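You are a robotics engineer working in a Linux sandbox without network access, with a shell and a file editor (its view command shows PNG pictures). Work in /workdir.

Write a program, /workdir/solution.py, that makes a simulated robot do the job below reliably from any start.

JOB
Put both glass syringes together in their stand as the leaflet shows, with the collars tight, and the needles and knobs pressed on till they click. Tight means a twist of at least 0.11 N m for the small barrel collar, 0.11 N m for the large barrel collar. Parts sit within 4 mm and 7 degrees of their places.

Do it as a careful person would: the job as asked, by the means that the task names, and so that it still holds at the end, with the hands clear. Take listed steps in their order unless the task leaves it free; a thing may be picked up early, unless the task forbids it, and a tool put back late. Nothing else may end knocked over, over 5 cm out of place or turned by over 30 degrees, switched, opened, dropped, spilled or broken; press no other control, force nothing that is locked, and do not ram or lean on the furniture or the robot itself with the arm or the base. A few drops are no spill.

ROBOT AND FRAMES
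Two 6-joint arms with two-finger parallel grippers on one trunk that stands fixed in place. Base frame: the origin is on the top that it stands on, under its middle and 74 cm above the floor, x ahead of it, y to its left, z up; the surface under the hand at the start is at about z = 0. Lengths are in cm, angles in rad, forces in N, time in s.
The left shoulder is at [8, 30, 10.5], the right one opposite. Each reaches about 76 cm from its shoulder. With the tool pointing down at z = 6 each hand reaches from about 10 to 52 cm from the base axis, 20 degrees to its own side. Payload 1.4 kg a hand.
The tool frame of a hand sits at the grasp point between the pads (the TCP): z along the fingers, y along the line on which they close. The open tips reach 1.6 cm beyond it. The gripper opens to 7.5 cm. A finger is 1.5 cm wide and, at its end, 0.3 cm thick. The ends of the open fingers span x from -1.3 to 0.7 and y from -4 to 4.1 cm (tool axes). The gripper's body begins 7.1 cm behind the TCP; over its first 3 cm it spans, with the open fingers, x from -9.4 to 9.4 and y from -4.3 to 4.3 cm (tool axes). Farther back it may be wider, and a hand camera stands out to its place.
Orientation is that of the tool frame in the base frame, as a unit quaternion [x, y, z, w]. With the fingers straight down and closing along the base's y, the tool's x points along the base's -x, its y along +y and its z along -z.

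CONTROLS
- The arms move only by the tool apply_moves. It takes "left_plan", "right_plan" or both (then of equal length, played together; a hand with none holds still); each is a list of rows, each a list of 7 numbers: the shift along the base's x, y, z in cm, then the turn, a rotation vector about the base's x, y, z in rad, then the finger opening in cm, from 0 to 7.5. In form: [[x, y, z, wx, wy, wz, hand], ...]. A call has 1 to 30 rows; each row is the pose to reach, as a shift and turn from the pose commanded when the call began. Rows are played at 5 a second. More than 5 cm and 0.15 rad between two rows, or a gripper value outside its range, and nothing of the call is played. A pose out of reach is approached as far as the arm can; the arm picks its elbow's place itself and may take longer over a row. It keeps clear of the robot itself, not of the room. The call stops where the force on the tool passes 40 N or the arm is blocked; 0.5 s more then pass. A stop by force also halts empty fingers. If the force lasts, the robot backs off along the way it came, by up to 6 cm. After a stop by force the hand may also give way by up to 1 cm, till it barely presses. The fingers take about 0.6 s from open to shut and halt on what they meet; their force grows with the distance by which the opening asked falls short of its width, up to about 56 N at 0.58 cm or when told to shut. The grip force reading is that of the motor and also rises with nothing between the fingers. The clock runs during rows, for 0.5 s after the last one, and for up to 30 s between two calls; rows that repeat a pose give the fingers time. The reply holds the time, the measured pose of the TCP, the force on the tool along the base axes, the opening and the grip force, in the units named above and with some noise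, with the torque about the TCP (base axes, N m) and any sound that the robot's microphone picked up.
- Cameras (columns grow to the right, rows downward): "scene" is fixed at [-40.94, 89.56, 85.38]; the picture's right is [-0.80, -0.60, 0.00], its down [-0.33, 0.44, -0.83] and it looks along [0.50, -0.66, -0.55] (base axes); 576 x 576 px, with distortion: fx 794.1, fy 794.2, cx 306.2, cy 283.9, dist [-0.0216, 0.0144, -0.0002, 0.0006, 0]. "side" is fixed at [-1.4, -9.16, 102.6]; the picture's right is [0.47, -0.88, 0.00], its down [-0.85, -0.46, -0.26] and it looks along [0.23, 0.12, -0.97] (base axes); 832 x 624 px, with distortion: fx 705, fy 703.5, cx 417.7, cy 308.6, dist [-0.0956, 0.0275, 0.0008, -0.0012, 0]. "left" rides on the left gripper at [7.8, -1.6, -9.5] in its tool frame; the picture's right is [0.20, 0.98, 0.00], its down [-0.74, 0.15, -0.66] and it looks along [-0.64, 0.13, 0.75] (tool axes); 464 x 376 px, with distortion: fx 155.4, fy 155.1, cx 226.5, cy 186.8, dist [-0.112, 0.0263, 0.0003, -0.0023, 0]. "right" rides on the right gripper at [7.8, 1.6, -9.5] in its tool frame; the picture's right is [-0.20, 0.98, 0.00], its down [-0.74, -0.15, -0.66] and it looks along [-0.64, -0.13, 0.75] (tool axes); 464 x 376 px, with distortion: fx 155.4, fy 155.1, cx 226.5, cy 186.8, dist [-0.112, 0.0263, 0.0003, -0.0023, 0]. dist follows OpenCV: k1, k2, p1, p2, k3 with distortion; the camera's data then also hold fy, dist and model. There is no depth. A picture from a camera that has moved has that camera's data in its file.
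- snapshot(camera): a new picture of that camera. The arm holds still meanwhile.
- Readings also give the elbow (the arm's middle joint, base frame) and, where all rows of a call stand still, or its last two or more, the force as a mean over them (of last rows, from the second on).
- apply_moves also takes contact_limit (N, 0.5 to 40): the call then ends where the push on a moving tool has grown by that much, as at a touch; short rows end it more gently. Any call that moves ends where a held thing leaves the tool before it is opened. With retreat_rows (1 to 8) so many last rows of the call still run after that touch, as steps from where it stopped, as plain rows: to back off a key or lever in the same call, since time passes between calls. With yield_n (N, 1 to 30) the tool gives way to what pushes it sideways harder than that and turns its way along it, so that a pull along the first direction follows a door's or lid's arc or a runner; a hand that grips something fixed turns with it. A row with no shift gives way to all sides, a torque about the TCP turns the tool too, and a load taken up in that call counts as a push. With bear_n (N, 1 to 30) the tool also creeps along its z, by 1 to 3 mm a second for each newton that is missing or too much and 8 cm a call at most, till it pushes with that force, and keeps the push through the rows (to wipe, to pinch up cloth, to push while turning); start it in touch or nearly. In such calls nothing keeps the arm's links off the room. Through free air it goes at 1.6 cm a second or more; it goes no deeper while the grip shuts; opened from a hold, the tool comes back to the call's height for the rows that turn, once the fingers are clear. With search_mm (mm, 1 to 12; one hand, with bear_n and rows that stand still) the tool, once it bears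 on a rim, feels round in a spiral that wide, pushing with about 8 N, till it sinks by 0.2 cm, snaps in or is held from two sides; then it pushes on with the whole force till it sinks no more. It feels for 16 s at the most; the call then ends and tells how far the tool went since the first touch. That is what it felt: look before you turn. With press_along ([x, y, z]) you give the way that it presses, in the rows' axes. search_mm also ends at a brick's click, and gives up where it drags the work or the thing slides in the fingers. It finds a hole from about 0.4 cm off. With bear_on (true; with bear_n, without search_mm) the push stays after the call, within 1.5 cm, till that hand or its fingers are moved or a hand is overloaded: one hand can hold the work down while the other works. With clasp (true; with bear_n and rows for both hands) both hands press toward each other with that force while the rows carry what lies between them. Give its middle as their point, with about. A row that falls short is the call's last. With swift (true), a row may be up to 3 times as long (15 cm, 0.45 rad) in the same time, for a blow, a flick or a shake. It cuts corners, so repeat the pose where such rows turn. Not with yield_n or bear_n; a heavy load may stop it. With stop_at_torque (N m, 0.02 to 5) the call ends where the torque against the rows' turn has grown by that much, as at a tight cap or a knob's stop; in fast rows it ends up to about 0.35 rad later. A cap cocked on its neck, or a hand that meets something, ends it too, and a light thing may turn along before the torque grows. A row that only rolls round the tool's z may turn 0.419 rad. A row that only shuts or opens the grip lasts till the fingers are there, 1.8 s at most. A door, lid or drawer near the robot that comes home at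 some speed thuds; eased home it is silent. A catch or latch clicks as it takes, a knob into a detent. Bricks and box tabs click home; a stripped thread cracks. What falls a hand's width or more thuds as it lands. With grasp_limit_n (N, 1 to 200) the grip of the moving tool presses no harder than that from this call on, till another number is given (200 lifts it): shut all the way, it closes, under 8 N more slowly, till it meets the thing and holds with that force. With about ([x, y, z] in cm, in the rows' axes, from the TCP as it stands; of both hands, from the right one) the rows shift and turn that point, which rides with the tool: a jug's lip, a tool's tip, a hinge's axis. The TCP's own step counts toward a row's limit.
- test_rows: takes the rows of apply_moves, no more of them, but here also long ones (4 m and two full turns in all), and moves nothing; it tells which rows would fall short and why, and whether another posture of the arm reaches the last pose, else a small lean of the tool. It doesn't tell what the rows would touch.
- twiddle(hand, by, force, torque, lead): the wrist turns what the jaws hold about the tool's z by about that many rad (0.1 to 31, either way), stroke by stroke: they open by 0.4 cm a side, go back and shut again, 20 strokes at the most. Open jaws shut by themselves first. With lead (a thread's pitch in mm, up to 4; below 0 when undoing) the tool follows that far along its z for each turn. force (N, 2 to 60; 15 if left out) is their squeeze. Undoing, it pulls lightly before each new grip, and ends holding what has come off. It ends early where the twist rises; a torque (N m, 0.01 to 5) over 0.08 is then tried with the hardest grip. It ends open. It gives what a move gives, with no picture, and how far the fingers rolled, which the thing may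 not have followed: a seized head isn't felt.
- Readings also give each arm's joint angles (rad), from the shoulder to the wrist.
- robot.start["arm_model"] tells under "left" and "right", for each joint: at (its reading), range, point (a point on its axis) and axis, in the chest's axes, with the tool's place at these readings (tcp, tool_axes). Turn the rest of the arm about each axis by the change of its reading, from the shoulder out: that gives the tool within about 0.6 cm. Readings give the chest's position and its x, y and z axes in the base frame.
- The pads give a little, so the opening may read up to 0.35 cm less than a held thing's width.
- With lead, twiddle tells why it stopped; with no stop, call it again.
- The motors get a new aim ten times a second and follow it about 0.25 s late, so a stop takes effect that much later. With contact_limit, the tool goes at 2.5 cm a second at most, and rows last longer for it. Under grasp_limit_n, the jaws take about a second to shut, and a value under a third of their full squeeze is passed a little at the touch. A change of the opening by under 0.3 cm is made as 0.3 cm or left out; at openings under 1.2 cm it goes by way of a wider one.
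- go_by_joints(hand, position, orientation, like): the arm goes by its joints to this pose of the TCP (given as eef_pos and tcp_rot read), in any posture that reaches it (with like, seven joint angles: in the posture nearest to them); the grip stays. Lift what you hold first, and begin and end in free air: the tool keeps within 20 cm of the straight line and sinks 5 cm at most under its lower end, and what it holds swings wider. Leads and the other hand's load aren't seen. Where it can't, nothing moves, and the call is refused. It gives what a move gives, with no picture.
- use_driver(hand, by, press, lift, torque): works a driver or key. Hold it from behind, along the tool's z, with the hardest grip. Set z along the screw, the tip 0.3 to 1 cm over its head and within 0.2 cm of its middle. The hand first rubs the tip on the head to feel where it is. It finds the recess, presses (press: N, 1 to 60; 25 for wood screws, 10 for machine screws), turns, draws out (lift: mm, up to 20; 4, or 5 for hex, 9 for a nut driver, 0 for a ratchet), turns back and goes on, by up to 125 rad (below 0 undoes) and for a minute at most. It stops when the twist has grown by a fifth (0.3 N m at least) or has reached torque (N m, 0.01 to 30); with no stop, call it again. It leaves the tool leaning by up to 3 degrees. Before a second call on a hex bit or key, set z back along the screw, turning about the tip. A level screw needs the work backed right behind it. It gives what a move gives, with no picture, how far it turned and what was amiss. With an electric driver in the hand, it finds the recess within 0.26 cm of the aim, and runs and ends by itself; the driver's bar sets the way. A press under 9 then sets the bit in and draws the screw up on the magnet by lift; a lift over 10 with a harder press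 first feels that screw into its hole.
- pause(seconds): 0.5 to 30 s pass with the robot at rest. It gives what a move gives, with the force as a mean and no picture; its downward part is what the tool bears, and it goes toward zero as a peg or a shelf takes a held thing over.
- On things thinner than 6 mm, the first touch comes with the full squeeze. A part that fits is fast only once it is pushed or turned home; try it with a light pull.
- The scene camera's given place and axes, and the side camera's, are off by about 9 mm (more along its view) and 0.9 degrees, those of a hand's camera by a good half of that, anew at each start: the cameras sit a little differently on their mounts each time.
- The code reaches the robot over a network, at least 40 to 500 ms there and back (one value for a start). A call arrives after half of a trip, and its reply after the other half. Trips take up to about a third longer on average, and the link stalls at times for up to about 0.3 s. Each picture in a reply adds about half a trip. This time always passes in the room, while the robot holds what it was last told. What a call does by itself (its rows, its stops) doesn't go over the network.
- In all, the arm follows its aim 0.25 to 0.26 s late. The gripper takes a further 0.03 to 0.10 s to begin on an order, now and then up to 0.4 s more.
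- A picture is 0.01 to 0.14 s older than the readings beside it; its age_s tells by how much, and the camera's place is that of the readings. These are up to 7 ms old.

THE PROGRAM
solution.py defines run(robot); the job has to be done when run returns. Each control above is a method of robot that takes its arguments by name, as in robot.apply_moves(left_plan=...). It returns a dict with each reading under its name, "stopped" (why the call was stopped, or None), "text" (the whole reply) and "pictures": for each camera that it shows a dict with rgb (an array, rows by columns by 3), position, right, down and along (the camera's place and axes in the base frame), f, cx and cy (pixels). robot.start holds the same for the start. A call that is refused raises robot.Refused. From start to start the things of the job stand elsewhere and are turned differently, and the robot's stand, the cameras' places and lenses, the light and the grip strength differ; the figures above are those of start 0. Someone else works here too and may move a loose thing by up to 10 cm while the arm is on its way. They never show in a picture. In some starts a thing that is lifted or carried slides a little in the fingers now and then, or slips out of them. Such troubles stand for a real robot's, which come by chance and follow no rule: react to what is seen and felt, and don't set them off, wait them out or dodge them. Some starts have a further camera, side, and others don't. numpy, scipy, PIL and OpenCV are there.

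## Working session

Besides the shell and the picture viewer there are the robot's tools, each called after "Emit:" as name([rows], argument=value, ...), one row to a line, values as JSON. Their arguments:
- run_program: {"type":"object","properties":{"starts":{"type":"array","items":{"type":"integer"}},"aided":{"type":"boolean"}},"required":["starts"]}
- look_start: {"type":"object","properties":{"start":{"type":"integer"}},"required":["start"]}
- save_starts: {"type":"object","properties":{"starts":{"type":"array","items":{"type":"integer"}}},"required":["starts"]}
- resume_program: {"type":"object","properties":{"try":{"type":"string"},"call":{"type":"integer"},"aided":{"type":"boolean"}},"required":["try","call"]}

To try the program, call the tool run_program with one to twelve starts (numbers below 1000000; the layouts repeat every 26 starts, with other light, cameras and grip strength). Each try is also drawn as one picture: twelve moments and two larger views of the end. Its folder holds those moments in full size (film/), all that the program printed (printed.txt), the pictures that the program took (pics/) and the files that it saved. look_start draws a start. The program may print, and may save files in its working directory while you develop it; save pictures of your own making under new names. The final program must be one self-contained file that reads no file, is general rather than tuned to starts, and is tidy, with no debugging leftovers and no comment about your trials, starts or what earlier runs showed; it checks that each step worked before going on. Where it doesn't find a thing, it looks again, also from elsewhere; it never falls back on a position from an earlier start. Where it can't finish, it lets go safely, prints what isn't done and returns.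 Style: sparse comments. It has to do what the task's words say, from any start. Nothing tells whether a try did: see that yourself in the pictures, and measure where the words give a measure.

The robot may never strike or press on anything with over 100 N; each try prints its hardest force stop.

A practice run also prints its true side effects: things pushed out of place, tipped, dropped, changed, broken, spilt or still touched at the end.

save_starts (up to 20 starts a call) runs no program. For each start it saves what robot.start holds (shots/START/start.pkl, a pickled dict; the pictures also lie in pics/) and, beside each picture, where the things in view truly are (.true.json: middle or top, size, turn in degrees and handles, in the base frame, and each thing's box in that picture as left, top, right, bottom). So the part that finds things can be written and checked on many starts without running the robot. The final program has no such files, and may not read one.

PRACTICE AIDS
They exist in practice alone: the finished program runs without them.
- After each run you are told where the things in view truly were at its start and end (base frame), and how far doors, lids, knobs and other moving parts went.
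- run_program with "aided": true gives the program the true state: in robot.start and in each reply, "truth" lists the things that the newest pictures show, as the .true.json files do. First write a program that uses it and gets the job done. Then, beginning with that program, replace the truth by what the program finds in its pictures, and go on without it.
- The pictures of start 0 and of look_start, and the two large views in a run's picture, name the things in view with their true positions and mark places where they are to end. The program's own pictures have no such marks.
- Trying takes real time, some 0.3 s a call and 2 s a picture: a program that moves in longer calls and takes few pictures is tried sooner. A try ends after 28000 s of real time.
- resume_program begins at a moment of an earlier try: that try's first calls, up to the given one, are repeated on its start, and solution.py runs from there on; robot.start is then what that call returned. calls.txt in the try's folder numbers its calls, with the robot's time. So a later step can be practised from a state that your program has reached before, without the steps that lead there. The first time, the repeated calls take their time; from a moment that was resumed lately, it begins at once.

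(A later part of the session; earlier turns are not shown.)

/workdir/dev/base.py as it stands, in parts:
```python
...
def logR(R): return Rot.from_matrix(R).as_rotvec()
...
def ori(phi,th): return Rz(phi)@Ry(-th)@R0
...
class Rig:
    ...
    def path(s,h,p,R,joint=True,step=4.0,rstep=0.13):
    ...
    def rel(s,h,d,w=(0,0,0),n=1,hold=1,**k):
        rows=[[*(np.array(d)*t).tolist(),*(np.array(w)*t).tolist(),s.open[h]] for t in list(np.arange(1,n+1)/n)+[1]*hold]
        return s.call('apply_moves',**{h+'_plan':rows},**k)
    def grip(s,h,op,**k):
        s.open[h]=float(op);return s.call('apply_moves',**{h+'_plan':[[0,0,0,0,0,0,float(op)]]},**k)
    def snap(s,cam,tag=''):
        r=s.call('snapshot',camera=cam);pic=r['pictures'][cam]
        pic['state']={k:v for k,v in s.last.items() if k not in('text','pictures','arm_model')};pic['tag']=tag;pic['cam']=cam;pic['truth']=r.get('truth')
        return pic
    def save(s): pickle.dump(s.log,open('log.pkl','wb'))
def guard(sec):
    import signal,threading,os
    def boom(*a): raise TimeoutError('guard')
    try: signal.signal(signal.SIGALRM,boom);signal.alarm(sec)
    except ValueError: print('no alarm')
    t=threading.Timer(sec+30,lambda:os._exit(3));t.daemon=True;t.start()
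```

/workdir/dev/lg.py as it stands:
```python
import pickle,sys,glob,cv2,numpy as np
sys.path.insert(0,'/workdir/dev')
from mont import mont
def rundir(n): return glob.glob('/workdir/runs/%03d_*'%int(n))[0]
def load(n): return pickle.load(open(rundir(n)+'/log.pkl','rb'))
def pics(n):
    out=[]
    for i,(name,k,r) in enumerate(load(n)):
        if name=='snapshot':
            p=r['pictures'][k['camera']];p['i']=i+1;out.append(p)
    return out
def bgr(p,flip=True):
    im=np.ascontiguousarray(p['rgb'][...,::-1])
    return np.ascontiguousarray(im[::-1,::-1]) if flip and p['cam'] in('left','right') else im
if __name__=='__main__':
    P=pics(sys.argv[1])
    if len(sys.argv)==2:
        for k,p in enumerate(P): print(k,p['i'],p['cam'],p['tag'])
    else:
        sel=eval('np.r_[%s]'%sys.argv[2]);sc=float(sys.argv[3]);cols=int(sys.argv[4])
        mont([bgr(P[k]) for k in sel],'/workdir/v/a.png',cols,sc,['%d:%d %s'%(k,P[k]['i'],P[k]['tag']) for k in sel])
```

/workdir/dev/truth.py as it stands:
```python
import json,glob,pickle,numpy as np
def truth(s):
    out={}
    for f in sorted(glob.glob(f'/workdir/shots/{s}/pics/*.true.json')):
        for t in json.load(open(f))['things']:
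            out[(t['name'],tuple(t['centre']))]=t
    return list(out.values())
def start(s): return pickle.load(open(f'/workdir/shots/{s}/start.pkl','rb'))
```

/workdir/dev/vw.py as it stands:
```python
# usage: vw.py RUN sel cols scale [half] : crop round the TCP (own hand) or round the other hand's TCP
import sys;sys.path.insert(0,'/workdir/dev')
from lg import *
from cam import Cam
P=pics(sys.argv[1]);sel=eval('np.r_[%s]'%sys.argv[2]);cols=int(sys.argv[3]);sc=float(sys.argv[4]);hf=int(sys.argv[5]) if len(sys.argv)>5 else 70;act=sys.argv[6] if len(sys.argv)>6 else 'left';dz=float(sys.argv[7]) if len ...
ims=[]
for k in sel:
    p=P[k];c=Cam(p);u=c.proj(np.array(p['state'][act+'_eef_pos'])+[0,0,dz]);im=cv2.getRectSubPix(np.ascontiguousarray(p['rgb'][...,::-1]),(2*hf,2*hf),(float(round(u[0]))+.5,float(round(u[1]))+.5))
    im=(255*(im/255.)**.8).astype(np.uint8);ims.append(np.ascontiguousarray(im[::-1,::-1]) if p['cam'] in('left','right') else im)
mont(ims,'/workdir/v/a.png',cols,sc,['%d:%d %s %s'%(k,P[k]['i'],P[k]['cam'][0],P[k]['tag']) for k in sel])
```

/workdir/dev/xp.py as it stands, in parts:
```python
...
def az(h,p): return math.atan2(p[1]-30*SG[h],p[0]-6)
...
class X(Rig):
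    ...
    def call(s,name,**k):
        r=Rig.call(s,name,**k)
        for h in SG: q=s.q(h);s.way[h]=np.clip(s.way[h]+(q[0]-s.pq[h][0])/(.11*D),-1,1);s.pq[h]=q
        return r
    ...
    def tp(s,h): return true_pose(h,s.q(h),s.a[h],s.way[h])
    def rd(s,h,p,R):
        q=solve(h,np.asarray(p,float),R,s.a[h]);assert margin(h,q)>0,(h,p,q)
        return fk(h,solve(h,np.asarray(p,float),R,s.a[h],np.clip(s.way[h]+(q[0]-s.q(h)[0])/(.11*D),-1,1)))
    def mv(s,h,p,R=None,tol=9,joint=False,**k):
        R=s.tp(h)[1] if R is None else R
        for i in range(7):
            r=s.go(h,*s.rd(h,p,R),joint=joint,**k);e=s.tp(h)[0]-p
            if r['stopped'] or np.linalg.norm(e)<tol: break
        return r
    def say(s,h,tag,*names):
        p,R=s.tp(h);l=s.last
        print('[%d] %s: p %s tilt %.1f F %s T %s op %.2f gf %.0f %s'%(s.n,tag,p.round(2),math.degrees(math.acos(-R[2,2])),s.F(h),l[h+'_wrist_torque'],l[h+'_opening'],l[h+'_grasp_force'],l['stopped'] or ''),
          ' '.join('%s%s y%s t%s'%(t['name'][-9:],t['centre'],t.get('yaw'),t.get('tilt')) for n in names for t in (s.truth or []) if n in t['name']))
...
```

Emit:
resume_program(try="009_start4", call=145, aided=true)

```text
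start 4: the program ran to its end; ended at 270 s after 104 calls; force stops 0; side effects: none; picture: runs/010_start4/film.png
truly, at the start (base frame, cm): syringe stand middle [28.5, -1.9, 5.9], turned 164.0 degrees; small syringe barrel middle [40.6, 21.0, 4.1], turned -82.0 degrees; small syringe plunger middle [37.0, -16.5, 5.2], turned -84.0 degrees; large syringe barrel middle [42.0, 11.0, 4.7], turned -82.0 degrees; large syringe plunger middle [38.1, -26.4, 5.8], turned -84.0 degrees; capped syringe needle middle [23.0, 24.3, 3.8], turned -80.0 degrees; small barrel collar middle [26.0, -14.6, 0.7], turned -74.0 degrees; thumb knob middle [22.1, -46.8, 0.8], turned -51.0 degrees; capped syringe needle middle [24.0, 18.4, 3.8], turned -80.0 degrees; large barrel collar middle [26.5, -27.2, 0.7], turned -63.0 degrees; thumb knob middle [30.0, -20.8, 0.8], turned 32.0 degrees; plunger block middle [37.6, -21.4, 0.8], turned -84.0 degrees; barrel block middle [41.3, 16.0, 1.7], turned -82.0 degrees; needle block middle [23.5, 21.3, 2.2], turned -80.0 degrees; leaflet middle [61.9, -3.4, 13.3], turned -90.0 degrees
truly, at the end (base frame, cm): syringe stand middle [28.5, -1.9, 5.9], turned 164.0 degrees; small syringe barrel middle [33.3, -3.3, 12.3], turned -114.0 degrees; small syringe plunger middle [37.0, -16.5, 5.2], turned -84.0 degrees; large syringe barrel middle [23.7, -0.5, 12.9], turned -104.0 degrees; large syringe plunger middle [38.0, -26.4, 5.8], turned -81.0 degrees; capped syringe needle middle [22.7, 25.7, 3.8], turned -103.0 degrees; small barrel collar middle [26.0, -14.6, 0.7], turned -74.0 degrees; thumb knob middle [22.1, -46.8, 0.8], turned -51.0 degrees; capped syringe needle middle [23.8, -0.7, 6.1], turned -101.0 degrees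; large barrel collar middle [26.5, -27.2, 0.7], turned -63.0 degrees; thumb knob middle [30.0, -20.8, 0.8], turned 32.0 degrees; needle block middle [22.1, 22.8, 2.2], turned -103.0 degrees; barrel block middle [41.2, 16.1, 1.7], turned -82.0 degrees; plunger block middle [37.5, -21.4, 0.8], turned -84.0 degrees; leaflet middle [61.9, -3.4, 13.3], turned -90.0 degrees
f reach, approached as far as the arm can: row 1 (row 1: the arm would meet the robot's body; short by 3.1 cm and 0.0 rad)
  [80] right hand out of reach, approached as far as the arm can: row 1 (row 1: the arm would meet the robot's body; short by 3.2 cm and 0.0 rad)
  [81] right hand out of reach, approached as far as the arm can: row 1 (row 1: the arm would meet the robot's body; short by 3.1 cm and 0.0 rad)
  [82] right hand out of reach, approached as far as the arm can: row 1 (row 1: the arm would meet the robot's body; short by 3.2 cm and 0.0 rad)
[83] at: p [ 26.47 -27.12   4.8 ] tilt 25.0 F [-0.3  0.5  0.8] T [-0.02, 0.02, 0.01] op 5.49 gf 0  el collar[26.5, -27.2, 0.7] y-63.0 t180
[84] grip: p [ 26.47 -27.15   4.8 ] tilt 25.0 F [0.5 0.5 1.1] T [-0.02, 0.03, 0.01] op 0.00 gf 11  el collar[26.5, -27.2, 0.7] y-63.0 t180
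[86] held: p [ 26.55 -27.11  22.86] tilt 25.0 F [-0.5 -0.7 -1.9] T [0.01, -0.02, 0.04] op 0.00 gf 11  el collar[26.5, -27.2, 0.7] y-63.0 t180
[96] over: p [23.73 -0.86 22.42] tilt 24.9 F [-0.8 -1.2 -2.2] T [0.06, 0.01, -0.02] op 0.00 gf 11  el collar[26.5, -27.2, 0.7] y-63.0 t180 ge barrel[23.7, -0.5, 12.9] y-104.0 t180 e plunger[38.0, -26.4, 5.8] y-81.0 t0
[97] down: p [23.65 -0.99 21.82] tilt 24.8 F [-0.2  0.6  1.3] T [0.0, 0.07, -0.04] op 0.00 gf 11  el collar[26.5, -27.2, 0.7] y-63.0 t180 ge barrel[23.7, -0.5, 12.9] y-104.0 t180 e plunger[38.0, -26.4, 5.8] y-81.0 t0
[98] down: p [23.71 -0.94 20.67] tilt 24.8 F [1.1 3.3 2.1] T [-0.07, 0.05, -0.05] op 0.00 gf 11  el collar[26.5, -27.2, 0.7] y-63.0 t180 ge barrel[23.7, -0.5, 12.9] y-104.0 t180 e plunger[38.0, -26.4, 5.8] y-81.0 t0
[99] down: p [23.73 -0.87 19.71] tilt 25.1 F [1.1 0.  1.1] T [-0.03, -0.02, 0.02] op 0.00 gf 11  el collar[26.5, -27.2, 0.7] y-63.0 t180 ge barrel[23.7, -0.5, 12.9] y-104.0 t180 e plunger[38.0, -26.4, 5.8] y-81.0 t0
[100] down: p [23.65 -0.96 19.12] tilt 25.0 F [0.5 0.5 1. ] T [-0.01, 0.02, 0.03] op 0.00 gf 11  el collar[26.5, -27.2, 0.7] y-63.0 t180 ge barrel[23.7, -0.5, 12.9] y-104.0 t180 e plunger[38.0, -26.4, 5.8] y-81.0 t0
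[101] down: p [23.7  -0.92 18.76] tilt 25.2 F [-0.3  1.   0.9] T [0.0, 0.03, -0.02] op 0.00 gf 11  el collar[26.5, -27.2, 0.7] y-63.0 t180 ge barrel[23.7, -0.5, 12.9] y-104.0 t180 e plunger[38.0, -26.4, 5.8] y-81.0 t0
[102] down: p [23.67 -0.86 18.49] tilt 25.1 F [ 0.9 -0.6 -1. ] T [0.0, -0.04, 0.02] op 0.00 gf 11  el collar[26.5, -27.2, 0.7] y-63.0 t180 ge barrel[23.7, -0.5, 12.9] y-104.0 t180 e plunger[38.0, -26.4, 5.8] y-81.0 t0
```

```bash
cd /workdir; cat > /tmp/p.sh <<'E'
sed -e 's/; the commanded pose now lies on the row.s line, as far along as the tool got//; s/the force on the tool changed by as much as was asked/CONTACT/; s/out of reach, approached as far as the arm can/OOR/; s/, / /g' runs/$1*/printed.txt | cut -c1-${2:-230}
E
bash /tmp/p.sh 010 | head -70
```

```text
[6] free: p [ 29.95 -35.95   2.21] tilt 30.2 F [ 0.4 -0.3  0. ] T [0.0 -0.02 0.02] op 0.00 gf 43  
[7] push (0 0 -0.4) [-0.28 0.3 0.53]: p [ 29.8  -35.9    1.93] tilt 30.1 F [-0.3  0.   0.8] T [0.0 0.01 -0.02] op 0.00 gf 44  
[8] push (0 0 -0.4) [-1.7 0.78 5.05]: p [ 29.82 -35.89   1.62] tilt 30.2 F [-1.6  0.6  3.7] T [0.0 0.02 0.01] op 0.00 gf 43  
[9] push (0 0 -0.4) [-3.26 0.37 9.1]: p [ 29.81 -35.9    1.59] tilt 30.2 F [-3.3  0.4  8.8] T [0.02 0.08 0.0] op 0.00 gf 44  
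[10] push (0 0 -0.4) [-6.51 1.49 14.9]: p [ 29.79 -35.9    1.56] tilt 30.2 F [-7.2  1.6 13.7] T [0.03 0.18 0.04] op 0.00 gf 44  
[11] push (0 0 -0.4) [-8.81 2.14 18.97]: p [ 29.78 -35.84   1.54] tilt 30.2 F [-8.3  0.7 18.1] T [0.07 0.19 0.02] op 0.00 gf 44  
[12] push (0 0 -0.4) [-9.78 2.09 22.57]: p [ 29.71 -35.84   1.35] tilt 30.1 F [-9.   1.1 22. ] T [0.06 0.23 0.02] op 0.00 gf 44  
[13] push (0 0 -0.4) [-12.55 2.31 27.67]: p [ 29.68 -35.8    1.27] tilt 29.9 F [-11.7   1.8  27.5] T [0.09 0.31 0.01] op 0.00 gf 43  
[14] push (0.4 0 0) [-17.2 3.23 30.21]: p [ 29.69 -35.81   1.23] tilt 29.8 F [-17.6   3.6  28.9] T [0.05 0.22 0.02] op 0.00 gf 44  
[15] push (-0.4 0 0) [-11.78 3.65 27.67]: p [ 29.68 -35.83   1.26] tilt 30.1 F [-11.8   3.5  27.2] T [0.07 0.34 0.04] op 0.00 gf 44  
[16] push (-0.4 0 0) [-12.22 3.98 25.5]: p [ 29.63 -35.87   1.25] tilt 30.8 F [-13.9   4.1  26.1] T [0.08 0.13 0.0] op 0.00 gf 44  
[17] push (0.4 0 0) [-16.01 3.64 27.98]: p [ 29.65 -35.86   1.24] tilt 30.5 F [-14.9   4.1  27.7] T [0.06 0.15 -0.01] op 0.00 gf 44  
[18] push (0 0.4 0) [-14.16 1.4 27.49]: p [ 29.67 -35.8    1.27] tilt 30.4 F [-15.2   1.5  27.6] T [0.1 0.22 0.07] op 0.00 gf 44  
[19] push (0 -0.4 0) [-15.5 4.57 27.83]: p [ 29.68 -35.86   1.26] tilt 30.4 F [-14.9   4.3  27.8] T [0.08 0.18 -0.04] op 0.00 gf 44  
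[20] push (0 -0.4 0) [-15.67 5.31 27.94]: p [ 29.65 -35.92   1.24] tilt 30.3 F [-14.6   5.3  28.2] T [0.06 0.19 -0.03] op 0.00 gf 44  
[21] push (0 0.4 0) [-15.22 2.38 28.48]: p [ 29.65 -35.91   1.24] tilt 30.3 F [-15.1   2.3  28.3] T [0.13 0.2 0.06] op 0.00 gf 44  
[22] push (0 0 0.4) [-11.24 1.6 21.46]: p [ 29.66 -35.9    1.28] tilt 30.3 F [-10.8   1.8  21.6] T [0.11 0.23 0.04] op 0.00 gf 44  
[23] push (0 0 0.4) [-9.84 1.01 16.46]: p [ 29.69 -35.85   1.38] tilt 30.3 F [-9.3  1.9 16.8] T [0.11 0.12 0.04] op 0.00 gf 44  
[24] push (0 0 0.4) [-8.78 1.23 13.59]: p [ 29.78 -35.84   1.55] tilt 30.5 F [-8.5  0.6 14.5] T [0.04 0.07 0.02] op 0.00 gf 44  
[25] push (0 0 0.4) [-6.13 1.89 8.38]: p [ 29.79 -35.84   1.58] tilt 30.4 F [-6.4  1.   8.9] T [0.02 0.05 0.01] op 0.00 gf 44  
[26] push (0 0 0.4) [-3.54 0.39 1.94]: p [ 29.82 -35.86   1.59] tilt 30.4 F [-4.6 -0.1  2.9] T [0.04 -0.03 0.03] op 0.00 gf 44  
[27] push (0 0 0.4) [-1.11 0.45 0.22]: p [ 29.89 -35.88   1.86] tilt 30.3 F [-2.   0.6  1. ] T [0.04 -0.03 -0.03] op 0.00 gf 44  
[28] push (0 0 0.4) [-0.45 -0.68 -0.83]: p [ 29.68 -35.78   1.95] tilt 29.7 F [ 0.3 -0.1 -0.5] T [0.0 -0.02 -0.01] op 0.00 gf 44  
[39] at: p [ 38.11 -26.37   9.96] tilt 32.9 F [-0.9 -0.2 -0.4] T [0.0 -0.03 -0.02] op 3.99 gf 0  e plunger[38.1 -26.4 5.8] y-84.0 t0
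[40] grip: p [ 38.11 -26.37   9.97] tilt 32.9 F [-0.3 -0.6 -0.7] T [-0.01 -0.05 -0.05] op 0.45 gf 58  e plunger[38.1 -26.3 5.8] y-84.0 t0
  [41] stopped in row 3 (right hand): the held thing left the tool; the commanded pose is now the measured one
[41] lift: p [ 38.1  -26.4   13.83] tilt 32.4 F [0.6 0.3 0.2] T [-0.01 -0.03 0.03] op 0.00 gf 43 stopped in row 3 (right hand): the held thing left the tool; the commanded pose is now the measured one e plunger[38.1 -26.1 5.8] y-8
[53] over [23.694 -0.522  0.   ]: p [23.71 -0.45 27.24] tilt 33.0 F [ 0.2 -0.7 -0.3] T [0.0 -0.04 0.0] op 0.00 gf 44  e plunger[38.0 -26.4 5.8] y-81.0 t0 ge barrel[23.7 -0.5 12.9] y-112.0 t180
[54] down: p [23.65 -0.48 26.36] tilt 32.6 F [0.8 1.  2.4] T [-0.02 0.02 0.02] op 0.00 gf 43  e plunger[38.0 -26.4 5.8] y-81.0 t0 ge barrel[23.7 -0.5 12.9] y-112.0 t180
[55] down: p [23.66 -0.58 25.99] tilt 33.1 F [2.3 1.8 1.9] T [-0.03 0.05 0.03] op 0.00 gf 44  e plunger[38.0 -26.4 5.8] y-81.0 t0 ge barrel[23.7 -0.5 12.9] y-112.0 t180
[56] down: p [23.7  -0.46 25.51] tilt 33.0 F [0.9 1.1 1.4] T [-0.02 0.01 0.01] op 0.00 gf 44  e plunger[38.0 -26.4 5.8] y-81.0 t0 ge barrel[23.7 -0.5 12.9] y-112.0 t180
[57] down: p [23.66 -0.56 24.96] tilt 33.0 F [-0.3  0.   0.8] T [-0.03 0.02 0.02] op 0.00 gf 44  e plunger[38.0 -26.4 5.8] y-81.0 t0 ge barrel[23.7 -0.5 12.9] y-112.0 t180
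[58] down: p [23.65 -0.56 23.99] tilt 33.0 F [0.3 1.2 1.2] T [-0.05 0.01 0.0] op 0.00 gf 44  e plunger[38.0 -26.4 5.8] y-81.0 t0 ge barrel[23.7 -0.5 12.9] y-112.0 t180
[59] down: p [23.74 -0.39 23.07] tilt 33.0 F [1.  1.5 1.3] T [-0.01 0.05 0.05] op 0.00 gf 44  e plunger[38.0 -26.4 5.8] y-81.0 t0 ge barrel[23.7 -0.5 12.9] y-112.0 t180
[60] down: p [23.64 -0.57 21.99] tilt 32.8 F [2.1 3.1 3.8] T [-0.02 -0.02 0.05] op 0.00 gf 44  e plunger[38.0 -26.4 5.8] y-81.0 t0 ge barrel[23.7 -0.5 12.9] y-112.0 t180
[61] down: p [23.7  -0.43 21.01] tilt 32.8 F [0.1 0.4 1.1] T [-0.05 0.02 0.0] op 0.00 gf 44  e plunger[38.0 -26.4 5.8] y-81.0 t0 ge barrel[23.7 -0.5 12.9] y-112.0 t180
[62] down: p [23.63 -0.55 20.3 ] tilt 33.1 F [0.5 1.2 1. ] T [0.01 0.06 -0.04] op 0.00 gf 44  e plunger[38.0 -26.4 5.8] y-81.0 t0 ge barrel[23.7 -0.5 12.9] y-112.0 t180
[63] down: p [23.74 -0.58 19.72] tilt 33.2 F [0.5 0.8 0.2] T [0.01 0.03 0.05] op 0.00 gf 44  e plunger[38.0 -26.4 5.8] y-81.0 t0 ge barrel[23.7 -0.5 12.9] y-112.0 t180
[64] down: p [23.75 -0.46 19.21] tilt 33.1 F [ 0.5  0.5 -0.5] T [0.01 0.01 0.04] op 0.00 gf 43  e plunger[38.0 -26.4 5.8] y-81.0 t0 ge barrel[23.7 -0.5 12.9] y-112.0 t180
[65] down: p [23.75 -0.54 18.72] tilt 32.8 F [1.2 0.2 0.9] T [-0.01 0.06 0.01] op 0.00 gf 44  e plunger[38.0 -26.4 5.8] y-81.0 t0 ge barrel[23.7 -0.5 12.9] y-112.0 t180
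[68] open: p [23.97 -0.3  19.47] tilt 34.8 F [-0.9  0.5  1.2] T [-0.02 -0.06 0.0] op 3.99 gf 0  e plunger[38.0 -26.4 5.8] y-81.0 t0 ge barrel[23.7 -0.4 12.9] y-105.0 t179
[70] done: p [23.34 -0.87 24.31] tilt 31.4 F [-1.3 -1.2 -1.4] T [-0.01 0.0 0.0] op 3.99 gf 0  e plunger[38.0 -26.4 5.8] y-81.0 t0 ge barrel[23.7 -0.5 12.9] y-104.0 t180
  [73] right hand OOR: row 5 (row 5: the arm would meet the robot's body; short by 0.8 cm and 0.0 rad)
  [76] right hand OOR: row 1 (row 1: the arm would meet the robot's body; short by 3.1 cm and 0.0 rad)
  [77] right hand OOR: row 1 (row 1: the arm would meet the robot's body; short by 3.1 cm and 0.0 rad)
  [78] right hand OOR: row 1 (row 1: the arm would meet the robot's body; short by 3.3 cm and 0.0 rad)
  [79] right hand OOR: row 1 (row 1: the arm would meet the robot's body; short by 3.1 cm and 0.0 rad)
  [80] right hand OOR: row 1 (row 1: the arm would meet the robot's body; short by 3.2 cm and 0.0 rad)
  [81] right hand OOR: row 1 (row 1: the arm would meet the robot's body; short by 3.1 cm and 0.0 rad)
  [82] right hand OOR: row 1 (row 1: the arm would meet the robot's body; short by 3.2 cm and 0.0 rad)
[83] at: p [ 26.47 -27.12   4.8 ] tilt 25.0 F [-0.3  0.5  0.8] T [-0.02 0.02 0.01] op 5.49 gf 0  el collar[26.5 -27.2 0.7] y-63.0 t180
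[84] grip: p [ 26.47 -27.15   4.8 ] tilt 25.0 F [0.5 0.5 1.1] T [-0.02 0.03 0.01] op 0.00 gf 11  el collar[26.5 -27.2 0.7] y-63.0 t180
[86] held: p [ 26.55 -27.11  22.86] tilt 25.0 F [-0.5 -0.7 -1.9] T [0.01 -0.02 0.04] op 0.00 gf 11  el collar[26.5 -27.2 0.7] y-63.0 t180
[96] over: p [23.73 -0.86 22.42] tilt 24.9 F [-0.8 -1.2 -2.2] T [0.06 0.01 -0.02] op 0.00 gf 11  el collar[26.5 -27.2 0.7] y-63.0 t180 ge barrel[23.7 -0.5 12.9] y-104.0 t180 e plunger[38.0 -26.4 5.8] y-81.0 t0
[97] down: p [23.65 -0.99 21.82] tilt 24.8 F [-0.2  0.6  1.3] T [0.0 0.07 -0.04] op 0.00 gf 11  el collar[26.5 -27.2 0.7] y-63.0 t180 ge barrel[23.7 -0.5 12.9] y-104.0 t180 e plunger[38.0 -26.4 5.8] y-81.0 t0
[98] down: p [23.71 -0.94 20.67] tilt 24.8 F [1.1 3.3 2.1] T [-0.07 0.05 -0.05] op 0.00 gf 11  el collar[26.5 -27.2 0.7] y-63.0 t180 ge barrel[23.7 -0.5 12.9] y-104.0 t180 e plunger[38.0 -26.4 5.8] y-81.0 t0
[99] down: p [23.73 -0.87 19.71] tilt 25.1 F [1.1 0.  1.1] T [-0.03 -0.02 0.02] op 0.00 gf 11  el collar[26.5 -27.2 0.7] y-63.0 t180 ge barrel[23.7 -0.5 12.9] y-104.0 t180 e plunger[38.0 -26.4 5.8] y-81.0 t0
[100] down: p [23.65 -0.96 19.12] tilt 25.0 F [0.5 0.5 1. ] T [-0.01 0.02 0.03] op 0.00 gf 11  el collar[26.5 -27.2 0.7] y-63.0 t180 ge barrel[23.7 -0.5 12.9] y-104.0 t180 e plunger[38.0 -26.4 5.8] y-81.0 t0
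[101] down: p [23.7  -0.92 18.76] tilt 25.2 F [-0.3  1.   0.9] T [0.0 0.03 -0.02] op 0.00 gf 11  el collar[26.5 -27.2 0.7] y-63.0 t180 ge barrel[23.7 -0.5 12.9] y-104.0 t180 e plunger[38.0 -26.4 5.8] y-81.0 t0
[102] down: p [23.67 -0.86 18.49] tilt 25.1 F [ 0.9 -0.6 -1. ] T [0.0 -0.04 0.02] op 0.00 gf 11  el collar[26.5 -27.2 0.7] y-63.0 t180 ge barrel[23.7 -0.5 12.9] y-104.0 t180 e plunger[38.0 -26.4 5.8] y-81.0 t0
```

```bash
cd /workdir; python3 dev/vw.py 10 "0,1,2" 3 3.2 90 right -3; cat > solution.py <<'E'
import sys; sys.path.insert(0,'/workdir/dev')
from xp import *
def run(robot):
    guard(900);g=X(robot,4);L,Rt='left','right'
    try:
        g.open[L]=5;s=g.sl['large']
        g.mv(L,[25,12,22],ori(-60*D,45*D),joint=True)
        g.mv(Rt,[24,-36,20],ori(-10*D,30*D),joint=True)
        k='large';top=11.0;b=g.at(k+' syringe plunger');N=(k+' syringe plunger',k+' syringe barrel')
        R=ori(az(Rt,b),33*D);zg=top-1.2;g.grip(Rt,4)
        g.mv(Rt,b+Z*(top+3),R,tol=.15,joint=True)
        for t in range(3):
            g.mv(Rt,b+Z*zg,R,tol=.06);g.say(Rt,'at',N[0])
            g.grip(Rt,0,grasp_limit_n=200 if t==0 else 20);g.say(Rt,'grip',N[0]);g.snap(Rt,'grip')
            for z in(.3,.6,1,1.5,2.5,4): g.mv(Rt,b+Z*(zg+z),R);g.say(Rt,'lift',N[0],'plunger block')
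            if g.last['right_opening']>.2: break
            g.grip(Rt,4)
        g.mv(Rt,b+Z*(zg+18),R);g.snap(Rt,'held')
        R=ori(az(Rt,s),33*D);g.mv(Rt,s+Z*(zg+18),R,joint=True);g.mv(Rt,s+Z*(zg+17.2),R,tol=.05);g.snap(Rt,'over');g.snap(L,'over');g.say(Rt,'over %s'%s,*N)
        assert g.last['right_opening']>.2
        for z in(16.5,16,15.5,15,14,13,12,11,10.3,9.7,9.2,8.8):
            g.mv(Rt,s+Z*(zg+z),R);g.say(Rt,'down',*N)
            if g.tp(Rt)[0][2]>zg+z+.7: break
        g.snap(Rt,'in');g.snap(L,'in');g.grip(Rt,4);g.say(Rt,'open',*N);g.mv(Rt,s+Z*25,R);g.snap(Rt,'done');g.say(Rt,'done',*N)
        b=g.at(k+' barrel collar');N=(k+' barrel collar',k+' syringe')
        R=ori(-40*D,22*D);g.mv(Rt,b+Z*22,R,joint=True);g.grip(Rt,5.5);g.mv(Rt,b+Z*5,R,tol=.15);g.snap(Rt,'above')
        o=-R[:,2]*.95;g.mv(Rt,b+Z*.95+o,R,tol=.08);g.snap(Rt,'at');g.say(Rt,'at',N[0]);g.grip(Rt,0,grasp_limit_n=40);g.say(Rt,'grip',N[0])
        g.mv(Rt,b+Z*23,R);g.snap(Rt,'held');g.say(Rt,'held',N[0]);a0=az(Rt,s)
        def at(z,a,**k):
            R=ori(a0+a*D,22*D);return g.mv(Rt,s+Z*(z+.95)-R[:,2]*.95,R,**k)
        at(21.5,25,joint=True);at(20.8,25,tol=.05);g.snap(Rt,'over');g.snap(L,'over');g.say(Rt,'over',*N)
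        for z in(20,19,18,17.4,17,16.6): at(z,25,tol=.15 if z>17 else 9);g.say(Rt,'down',*N)
        g.snap(Rt,'on');g.snap(L,'on')
    finally: g.save()
E
timeout 100 python3 dev/mock.py solution.py 4 | tail -2 | cut -c1-200
```

```text
[63] at: p [ 26.23 -26.97   1.83] tilt 22.0 F [ 1.1 -0.7 -1.2] T [-0.01, -0.01, 0.01] op 5.50 gf 0  el collar[26.5, -27.2, 0.7] y-63.0 t180
[64] grip: p [ 26.23 -26.97   1.83] tilt 22.0 F [ 1.1 -0.7 -1.2] T [-0.01, -0.01, 0.01] op 0.00 gf 0  el collar[26.5, -27.2, 0.7] y-63.0 t180Traceback (most recent call last):
  File "/workdir/dev/mock.py", line 27, in <module>
    r=Mock(int(n));t=time.time();m.run(r);print('start',n,'calls',r.n,'rows',r.rows,'%.1fs'%(time.time()-t))
                                 ~~~~~^^^
  File "/workdir/solution.py", line 28, in run
    g.mv(Rt,b+Z*23,R);g.snap(Rt,'held');g.say(Rt,'held',N[0]);a0=az(Rt,s)
    ~~~~^^^^^^^^^^^^^
  File "/workdir/dev/xp.py", line 25, in mv
    r=s.go(h,*s.rd(h,p,R),joint=joint,**k);e=s.tp(h)[0]-p
              ~~~~^^^^^^^
  File "/workdir/dev/xp.py", line 20, in rd
    q=solve(h,np.asarray(p,float),R,s.a[h]);assert margin(h,q)>0,(h,p,q)
                                                   ^^^^^^^^^^^^^
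AssertionError: ('right', array([ 26.5, -27.2,  23. ]), array([ 0.243, -0.279,  1.61 ,  1.54 , -0.326, -0.887]))
```

Emit:
resume_program(try="009_start4", call=145, aided=true)

```text
start 4: the program crashed; ended at 218 s after 58 calls; force stops 0; side effects: sy collar large is still touched; picture: runs/011_start4/film.png
truly, at the start (base frame, cm): syringe stand middle [28.5, -1.9, 5.9], turned 164.0 degrees; small syringe barrel middle [40.6, 21.0, 4.1], turned -82.0 degrees; small syringe plunger middle [37.0, -16.5, 5.2], turned -84.0 degrees; large syringe barrel middle [42.0, 11.0, 4.7], turned -82.0 degrees; large syringe plunger middle [38.1, -26.4, 5.8], turned -84.0 degrees; capped syringe needle middle [23.0, 24.3, 3.8], turned -80.0 degrees; small barrel collar middle [26.0, -14.6, 0.7], turned -74.0 degrees; thumb knob middle [22.1, -46.8, 0.8], turned -51.0 degrees; capped syringe needle middle [24.0, 18.4, 3.8], turned -80.0 degrees; large barrel collar middle [26.5, -27.2, 0.7], turned -63.0 degrees; thumb knob middle [30.0, -20.8, 0.8], turned 32.0 degrees; plunger block middle [37.6, -21.4, 0.8], turned -84.0 degrees; barrel block middle [41.3, 16.0, 1.7], turned -82.0 degrees; needle block middle [23.5, 21.3, 2.2], turned -80.0 degrees; leaflet middle [61.9, -3.4, 13.3], turned -90.0 degrees
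truly, at the end (base frame, cm): syringe stand middle [28.5, -1.9, 5.9], turned 164.0 degrees; small syringe barrel middle [33.3, -3.3, 12.3], turned -114.0 degrees; small syringe plunger middle [37.0, -16.5, 5.2], turned -85.0 degrees; large syringe barrel middle [23.7, -0.4, 12.9], turned -112.0 degrees; large syringe plunger middle [23.8, -0.4, 15.1], turned -31.0 degrees; capped syringe needle middle [22.7, 25.7, 3.8], turned -103.0 degrees; small barrel collar middle [26.0, -14.6, 0.7], turned -74.0 degrees; thumb knob middle [22.1, -46.8, 0.8], turned -51.0 degrees; capped syringe needle middle [23.8, -0.6, 6.1], turned -109.0 degrees; large barrel collar middle [26.6, -27.2, 0.7], turned -63.0 degrees; thumb knob middle [30.0, -20.8, 0.8], turned 32.0 degrees; plunger block middle [37.5, -21.4, 0.8], turned -85.0 degrees; needle block middle [22.1, 22.8, 2.2], turned -103.0 degrees; barrel block middle [41.2, 16.1, 1.7], turned -82.0 degrees; leaflet middle [61.9, -3.4, 13.3], turned -90.0 degrees
 t180
[38] down: p [23.64 -0.53 21.85] tilt 33.2 F [1.1 1.  0.4] T [-0.01, -0.05, -0.04] op 0.45 gf 56  e plunger[23.7, -0.5, 17.8] y-31.0 t0 ge barrel[23.7, -0.5, 12.9] y-112.0 t180
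[39] down: p [23.75 -0.45 20.75] tilt 33.1 F [ 0.3  1.1 -0.1] T [-0.04, 0.0, 0.04] op 0.45 gf 57  e plunger[23.7, -0.4, 16.7] y-31.0 t0 ge barrel[23.7, -0.5, 12.9] y-112.0 t180
[40] down: p [23.74 -0.5  20.18] tilt 32.9 F [1.  1.2 0.5] T [0.0, 0.0, -0.04] op 0.45 gf 57  e plunger[23.7, -0.5, 16.1] y-31.0 t0 ge barrel[23.7, -0.5, 12.9] y-112.0 t180
[41] down: p [23.74 -0.52 19.56] tilt 33.0 F [0.  0.4 0.6] T [-0.04, 0.03, -0.01] op 0.45 gf 57  e plunger[23.7, -0.5, 15.5] y-31.0 t0 ge barrel[23.7, -0.5, 12.9] y-112.0 t180
[42] down: p [23.69 -0.57 19.1 ] tilt 33.2 F [1.  0.1 0.5] T [0.02, 0.01, 0.01] op 0.45 gf 57  e plunger[23.7, -0.5, 15.1] y-31.0 t0 ge barrel[23.7, -0.6, 12.9] y-112.0 t180
[43] down: p [23.66 -0.53 19.09] tilt 33.9 F [-0.3  1.3  3.5] T [-0.12, 0.05, 0.0] op 0.45 gf 58  e plunger[23.7, -0.5, 15.1] y-31.0 t1 ge barrel[23.7, -0.4, 12.9] y-112.0 t180
[46] open: p [23.61 -0.49 19.07] tilt 33.8 F [-0.5  0.9  0.7] T [-0.03, 0.01, -0.06] op 3.96 gf 0  e plunger[23.8, -0.4, 15.1] y-31.0 t0 ge barrel[23.7, -0.4, 12.9] y-112.0 t180
[48] done: p [23.73 -0.46 24.5 ] tilt 32.7 F [-0.4 -2.1 -2.5] T [0.01, -0.01, 0.02] op 3.96 gf 0  e plunger[23.8, -0.4, 15.1] y-31.0 t0 ge barrel[23.7, -0.4, 12.9] y-112.0 t180
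[57] at: p [ 26.23 -27.     1.79] tilt 22.0 F [ 0.5 -0.3  0.3] T [0.0, 0.02, 0.0] op 5.46 gf 0  el collar[26.5, -27.2, 0.7] y-63.0 t180
[58] grip: p [ 26.22 -27.02   1.79] tilt 22.0 F [-0.4 -0.5 -0.2] T [-0.01, 0.0, 0.0] op 3.09 gf 33  el collar[26.6, -27.2, 0.7] y-63.0 t180
Traceback (most recent call last):
  File "solution.py", line 28, in run
    g.mv(Rt,b+Z*23,R);g.snap(Rt,'held');g.say(Rt,'held',N[0]);a0=az(Rt,s)
    ~~~~^^^^^^^^^^^^^
  File "/workdir/dev/xp.py", line 25, in mv
    r=s.go(h,*s.rd(h,p,R),joint=joint,**k);e=s.tp(h)[0]-p
              ~~~~^^^^^^^
  File "/workdir/dev/xp.py", line 20, in rd
    q=solve(h,np.asarray(p,float),R,s.a[h]);assert margin(h,q)>0,(h,p,q)
                                                   ^^^^^^^^^^^^^
AssertionError: ('right', array([ 26.5, -27.2,  23. ]), array([ 0.243, -0.279,  1.61 ,  1.54 , -0.326, -0.887]))
```

```bash
cd /workdir; bash /tmp/p.sh 011 | head -70
```

```text
[12] at: p [ 38.1  -26.38   9.81] tilt 33.0 F [ 0.3 -0.9 -0.2] T [0.02 0.0 -0.01] op 3.99 gf 0  e plunger[38.1 -26.4 5.8] y-84.0 t0
[13] grip: p [ 38.1  -26.38   9.81] tilt 33.0 F [ 1.3 -0.2 -0.1] T [0.03 0.01 0.02] op 0.45 gf 57  e plunger[38.1 -26.3 5.8] y-84.0 t0
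[15] lift: p [ 38.08 -26.37   9.81] tilt 32.9 F [-1.   0.3 -2. ] T [0.02 -0.1 -0.01] op 0.45 gf 57  e plunger[38.1 -26.3 5.8] y-84.0 t0 ger block[37.6 -21.4 0.8] y-84.0 t0
[16] lift: p [ 38.   -26.46  10.24] tilt 32.6 F [-0.2 -1.1 -0.5] T [0.0 -0.02 0.01] op 0.45 gf 57  e plunger[38.0 -26.4 6.2] y-84.0 t1 ger block[37.5 -21.4 0.8] y-84.0 t0
[17] lift: p [ 37.99 -26.45  10.94] tilt 32.9 F [ 1.5 -1.2 -2.4] T [-0.01 -0.06 0.05] op 0.45 gf 57  e plunger[38.0 -26.4 6.9] y-84.0 t1 ger block[37.5 -21.4 0.8] y-85.0 t0
[18] lift: p [ 37.97 -26.42  11.17] tilt 32.7 F [ 1.3 -0.1 -1.5] T [0.04 0.01 0.01] op 0.45 gf 58  e plunger[38.0 -26.4 7.1] y-84.0 t1 ger block[37.5 -21.4 0.8] y-85.0 t0
[19] lift: p [ 38.16 -26.41  12.25] tilt 32.9 F [ 0.1  0.1 -1.5] T [0.01 -0.01 0.02] op 0.45 gf 57  e plunger[38.1 -26.3 8.2] y-84.0 t0 ger block[37.5 -21.4 0.8] y-85.0 t0
[20] lift: p [ 38.04 -26.41  13.84] tilt 33.0 F [-0.2  1.1  0. ] T [0.02 -0.03 0.03] op 0.45 gf 57  e plunger[38.0 -26.3 9.8] y-84.0 t0 ger block[37.5 -21.4 0.8] y-85.0 t0
[31] over [23.694 -0.522  0.   ]: p [23.68 -0.54 27.04] tilt 33.2 F [ 0.1  1.2 -0.3] T [0.01 0.0 -0.05] op 0.45 gf 57  e plunger[23.6 -0.5 23.0] y-31.0 t0 ge barrel[23.7 -0.5 12.9] y-112.0 t180
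[32] down: p [23.73 -0.55 26.32] tilt 32.7 F [0.9 1.5 1.6] T [-0.03 0.0 0.04] op 0.45 gf 57  e plunger[23.7 -0.5 22.3] y-31.0 t1 ge barrel[23.7 -0.5 12.9] y-112.0 t180
[33] down: p [23.67 -0.56 25.79] tilt 32.9 F [0.7 1.5 0.6] T [-0.01 0.0 0.04] op 0.45 gf 57  e plunger[23.6 -0.5 21.7] y-31.0 t0 ge barrel[23.7 -0.5 12.9] y-112.0 t180
[34] down: p [23.71 -0.52 25.34] tilt 33.2 F [0.7 1.1 0.2] T [-0.03 0.01 0.0] op 0.45 gf 57  e plunger[23.6 -0.4 21.3] y-31.0 t0 ge barrel[23.7 -0.5 12.9] y-112.0 t180
[35] down: p [23.66 -0.53 24.83] tilt 32.8 F [1.2 1.6 0.1] T [-0.05 0.0 -0.03] op 0.45 gf 57  e plunger[23.6 -0.5 20.8] y-31.0 t0 ge barrel[23.7 -0.5 12.9] y-112.0 t180
[36] down: p [23.65 -0.56 23.71] tilt 32.7 F [ 0.2 -0.9 -1.6] T [0.0 -0.01 -0.01] op 0.45 gf 57  e plunger[23.6 -0.6 19.7] y-31.0 t0 ge barrel[23.6 -0.5 12.9] y-112.0 t180
[37] down: p [23.73 -0.55 22.78] tilt 33.1 F [0.8 2.1 0.5] T [-0.04 0.04 0.02] op 0.45 gf 57  e plunger[23.7 -0.5 18.7] y-31.0 t0 ge barrel[23.7 -0.5 12.9] y-112.0 t180
[38] down: p [23.64 -0.53 21.85] tilt 33.2 F [1.1 1.  0.4] T [-0.01 -0.05 -0.04] op 0.45 gf 56  e plunger[23.7 -0.5 17.8] y-31.0 t0 ge barrel[23.7 -0.5 12.9] y-112.0 t180
[39] down: p [23.75 -0.45 20.75] tilt 33.1 F [ 0.3  1.1 -0.1] T [-0.04 0.0 0.04] op 0.45 gf 57  e plunger[23.7 -0.4 16.7] y-31.0 t0 ge barrel[23.7 -0.5 12.9] y-112.0 t180
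[40] down: p [23.74 -0.5  20.18] tilt 32.9 F [1.  1.2 0.5] T [0.0 0.0 -0.04] op 0.45 gf 57  e plunger[23.7 -0.5 16.1] y-31.0 t0 ge barrel[23.7 -0.5 12.9] y-112.0 t180
[41] down: p [23.74 -0.52 19.56] tilt 33.0 F [0.  0.4 0.6] T [-0.04 0.03 -0.01] op 0.45 gf 57  e plunger[23.7 -0.5 15.5] y-31.0 t0 ge barrel[23.7 -0.5 12.9] y-112.0 t180
[42] down: p [23.69 -0.57 19.1 ] tilt 33.2 F [1.  0.1 0.5] T [0.02 0.01 0.01] op 0.45 gf 57  e plunger[23.7 -0.5 15.1] y-31.0 t0 ge barrel[23.7 -0.6 12.9] y-112.0 t180
[43] down: p [23.66 -0.53 19.09] tilt 33.9 F [-0.3  1.3  3.5] T [-0.12 0.05 0.0] op 0.45 gf 58  e plunger[23.7 -0.5 15.1] y-31.0 t1 ge barrel[23.7 -0.4 12.9] y-112.0 t180
[46] open: p [23.61 -0.49 19.07] tilt 33.8 F [-0.5  0.9  0.7] T [-0.03 0.01 -0.06] op 3.96 gf 0  e plunger[23.8 -0.4 15.1] y-31.0 t0 ge barrel[23.7 -0.4 12.9] y-112.0 t180
[48] done: p [23.73 -0.46 24.5 ] tilt 32.7 F [-0.4 -2.1 -2.5] T [0.01 -0.01 0.02] op 3.96 gf 0  e plunger[23.8 -0.4 15.1] y-31.0 t0 ge barrel[23.7 -0.4 12.9] y-112.0 t180
[57] at: p [ 26.23 -27.     1.79] tilt 22.0 F [ 0.5 -0.3  0.3] T [0.0 0.02 0.0] op 5.46 gf 0  el collar[26.5 -27.2 0.7] y-63.0 t180
[58] grip: p [ 26.22 -27.02   1.79] tilt 22.0 F [-0.4 -0.5 -0.2] T [-0.01 0.0 0.0] op 3.09 gf 33  el collar[26.6 -27.2 0.7] y-63.0 t180
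Traceback (most recent call last):
  File "solution.py" line 28 in run
    g.mv(Rt,b+Z*23,R);g.snap(Rt,'held');g.say(Rt,'held',N[0]);a0=az(Rt,s)
    ~~~~^^^^^^^^^^^^^
  File "/workdir/dev/xp.py" line 25 in mv
    r=s.go(h,*s.rd(h,p,R),joint=joint,**k);e=s.tp(h)[0]-p
              ~~~~^^^^^^^
  File "/workdir/dev/xp.py" line 20 in rd
    q=solve(h,np.asarray(p,float),R,s.a[h]);assert margin(h,q)>0,(h,p,q)
                                                   ^^^^^^^^^^^^^
AssertionError: ('right' array([ 26.5 -27.2  23. ]) array([ 0.243 -0.279  1.61   1.54  -0.326 -0.887]))
```

```bash
cd /workdir; tail -3 runs/011_start4/calls.txt; cat > solution.py <<'E'
import sys; sys.path.insert(0,'/workdir/dev')
from xp import *
def run(robot):
    guard(900);g=X(robot,4);L,Rt='left','right'
    try:
        g.open[L]=5;g.open[Rt]=0;s=g.sl['large'];k='large'
        b=g.at(k+' barrel collar');N=(k+' barrel collar',k+' syringe barrel')
        g.mv(Rt,b+Z*8,ori(-40*D,22*D));g.mv(Rt,b+Z*22,ori(0,22*D),joint=True);g.snap(Rt,'held');g.say(Rt,'held',N[0]);a0=az(Rt,s)
        def P(z,a): R=ori(a0+a*D,22*D);return s+Z*(z+.91)-R[:,2]*.95,R
        def at(z,a,**k): return g.mv(Rt,*P(z,a),**k)
        def arc(z,a,b):
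            n=int(abs(b-a)/6)+1;Q=[g.rd(Rt,*P(z,t)) for t in np.linspace(a,b,n+1)];p0,R0_=Q[0]
            return g.call('apply_moves',right_plan=[[*(p-p0).tolist(),*logR(R@R0_.T).tolist(),g.open[Rt]] for p,R in Q[1:]+Q[-1:]])
        at(21.5,0,joint=True);at(20.8,0,tol=.05);g.snap(Rt,'over');g.snap(L,'over');g.say(Rt,'over',*N)
        for z in(20,19,18,17.4): at(z,0,tol=.15);g.say(Rt,'down',*N)
        at(17.4,40,tol=.1)
        for z in(17,16.7): at(z,40);g.say(Rt,'down',*N)
        g.snap(Rt,'on');g.snap(L,'on')
        for i in range(14):
            z=g.tp(Rt)[0][2]-1.79
            arc(z,40,-40);g.say(Rt,'turn',*N);g.grip(Rt,5.5);at(z,-40);arc(z,-40,40);at(z,40,tol=.06);g.say(Rt,'back',*N);g.grip(Rt,0);g.rel(Rt,[0,0,-.25])
        g.snap(Rt,'end');g.snap(L,'end')
    finally: g.save()
E
timeout 100 python3 dev/mock.py solution.py 4 | tail -1 | cut -c1-200
```

```text
201 215.3 s apply_moves
202 215.4 s snapshot
203 217.6 s apply_moves
start 4 calls 109 rows 578 1.2s
```

Emit:
resume_program(try="011_start4", call=203, aided=true)

```text
start 4: the program ran to its end; ended at 462 s after 158 calls; force stops 0; side effects: sy collar large is still touched; picture: runs/012_start4/film.png
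truly, at the start (base frame, cm): syringe stand middle [28.5, -1.9, 5.9], turned 164.0 degrees; small syringe barrel middle [40.6, 21.0, 4.1], turned -82.0 degrees; small syringe plunger middle [37.0, -16.5, 5.2], turned -84.0 degrees; large syringe barrel middle [42.0, 11.0, 4.7], turned -82.0 degrees; large syringe plunger middle [38.1, -26.4, 5.8], turned -84.0 degrees; capped syringe needle middle [23.0, 24.3, 3.8], turned -80.0 degrees; small barrel collar middle [26.0, -14.6, 0.7], turned -74.0 degrees; thumb knob middle [22.1, -46.8, 0.8], turned -51.0 degrees; capped syringe needle middle [24.0, 18.4, 3.8], turned -80.0 degrees; large barrel collar middle [26.5, -27.2, 0.7], turned -63.0 degrees; thumb knob middle [30.0, -20.8, 0.8], turned 32.0 degrees; plunger block middle [37.6, -21.4, 0.8], turned -84.0 degrees; barrel block middle [41.3, 16.0, 1.7], turned -82.0 degrees; needle block middle [23.5, 21.3, 2.2], turned -80.0 degrees; leaflet middle [61.9, -3.4, 13.3], turned -90.0 degrees
truly, at the end (base frame, cm): syringe stand middle [28.5, -1.9, 5.9], turned 164.0 degrees; small syringe barrel middle [33.3, -3.3, 12.3], turned -114.0 degrees; small syringe plunger middle [37.0, -16.5, 5.2], turned -85.0 degrees; large syringe barrel middle [23.7, -0.5, 12.9], turned -138.0 degrees; large syringe plunger middle [23.7, -0.5, 15.1], turned -57.0 degrees; capped syringe needle middle [22.7, 25.7, 3.8], turned -103.0 degrees; thumb knob middle [22.1, -46.8, 0.8], turned -51.0 degrees; capped syringe needle middle [23.7, -0.5, 6.1], turned -135.0 degrees; large barrel collar middle [23.7, -0.5, 17.3], turned 41.0 degrees; needle block middle [22.1, 22.8, 2.2], turned -103.0 degrees; barrel block middle [41.2, 16.1, 1.7], turned -82.0 degrees; plunger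 block middle [37.5, -21.4, 0.8], turned -85.0 degrees; leaflet middle [61.9, -3.4, 13.3], turned -90.0 degrees
 t180
[89] turn: p [23.44 -0.67 18.54] tilt 22.5 F [-0.9 -1.3  0.7] T [-0.02, 0.04, 0.08] op 3.09 gf 34  el collar[23.7, -0.5, 17.4] y159.0 t180 ge barrel[23.7, -0.5, 12.9] y-20.0 t180
[93] back: p [23.75 -0.82 18.54] tilt 22.2 F [-0.6 -0.6 -0.1] T [-0.04, -0.01, -0.03] op 5.49 gf 0  el collar[23.7, -0.5, 17.3] y159.0 t180 ge barrel[23.7, -0.5, 12.9] y-20.0 t180
[96] turn: p [23.63 -0.74 18.54] tilt 22.4 F [-1.3 -2.7  0.2] T [-0.03, -0.06, 0.06] op 3.09 gf 39  el collar[23.8, -0.5, 17.4] y80.0 t179 ge barrel[23.7, -0.5, 12.9] y-99.0 t179
[101] back: p [23.78 -0.9  18.55] tilt 22.1 F [ 0.8 -1.3 -1. ] T [-0.03, -0.04, -0.02] op 5.49 gf 0  el collar[23.7, -0.5, 17.3] y80.0 t180 ge barrel[23.7, -0.5, 12.9] y-99.0 t180
[104] turn: p [23.48 -0.75 18.57] tilt 22.3 F [ 0.5 -1.2  0.7] T [0.01, 0.0, 0.03] op 3.09 gf 34  el collar[23.8, -0.5, 17.4] y0.0 t179 ge barrel[23.7, -0.5, 12.9] y-179.0 t179
[113] back: p [23.8  -0.88 18.59] tilt 22.2 F [0.9 0.4 0.5] T [0.0, 0.03, 0.0] op 5.49 gf 0  el collar[23.7, -0.5, 17.3] y0.0 t180 ge barrel[23.7, -0.5, 12.9] y-179.0 t180
[116] turn: p [23.44 -0.66 18.89] tilt 22.7 F [0.8 1.2 3.7] T [-0.08, 0.05, 0.08] op 3.09 gf 38  el collar[23.7, -0.5, 17.4] y-80.0 t179 ge barrel[23.7, -0.5, 12.9] y102.0 t179
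[126] back: p [23.73 -0.92 18.95] tilt 22.0 F [1.  0.8 1. ] T [0.01, 0.01, -0.02] op 5.49 gf 0  el collar[23.7, -0.5, 17.3] y-80.0 t180 ge barrel[23.7, -0.5, 12.9] y102.0 t180
[129] turn: p [23.21 -0.71 19.11] tilt 22.6 F [-0.1 -0.6  0.4] T [0.0, -0.01, 0.04] op 3.09 gf 34  el collar[23.6, -0.5, 17.4] y-159.0 t179 ge barrel[23.6, -0.5, 12.9] y22.0 t179
[133] back: p [23.72 -0.86 19.08] tilt 22.2 F [-0.5 -1.3 -0.8] T [0.02, -0.04, 0.0] op 5.49 gf 0  el collar[23.7, -0.5, 17.3] y-159.0 t180 ge barrel[23.7, -0.5, 12.9] y22.0 t180
[136] turn: p [23.59 -0.77 19.06] tilt 22.5 F [-0.6 -2.4  0.3] T [0.03, -0.02, -0.01] op 3.09 gf 38  el collar[23.7, -0.6, 17.4] y121.0 t179 ge barrel[23.7, -0.5, 12.9] y-58.0 t179
[146] back: p [23.75 -0.95 19.08] tilt 21.9 F [0.  0.5 0.2] T [0.04, -0.03, 0.01] op 5.49 gf 0  el collar[23.7, -0.5, 17.3] y121.0 t180 ge barrel[23.7, -0.5, 12.9] y-58.0 t180
[149] turn: p [23.34 -0.76 19.24] tilt 22.6 F [ 0.  -1.8  0.2] T [0.01, 0.01, 0.03] op 3.03 gf 38  el collar[23.7, -0.5, 17.3] y41.0 t180 ge barrel[23.7, -0.5, 12.9] y-138.0 t180
[154] back: p [23.73 -0.83 19.2 ] tilt 22.0 F [-1.4 -0.9 -0.7] T [-0.01, -0.03, -0.04] op 5.55 gf 0  el collar[23.7, -0.5, 17.3] y41.0 t180 ge barrel[23.7, -0.5, 12.9] y-138.0 t180
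```

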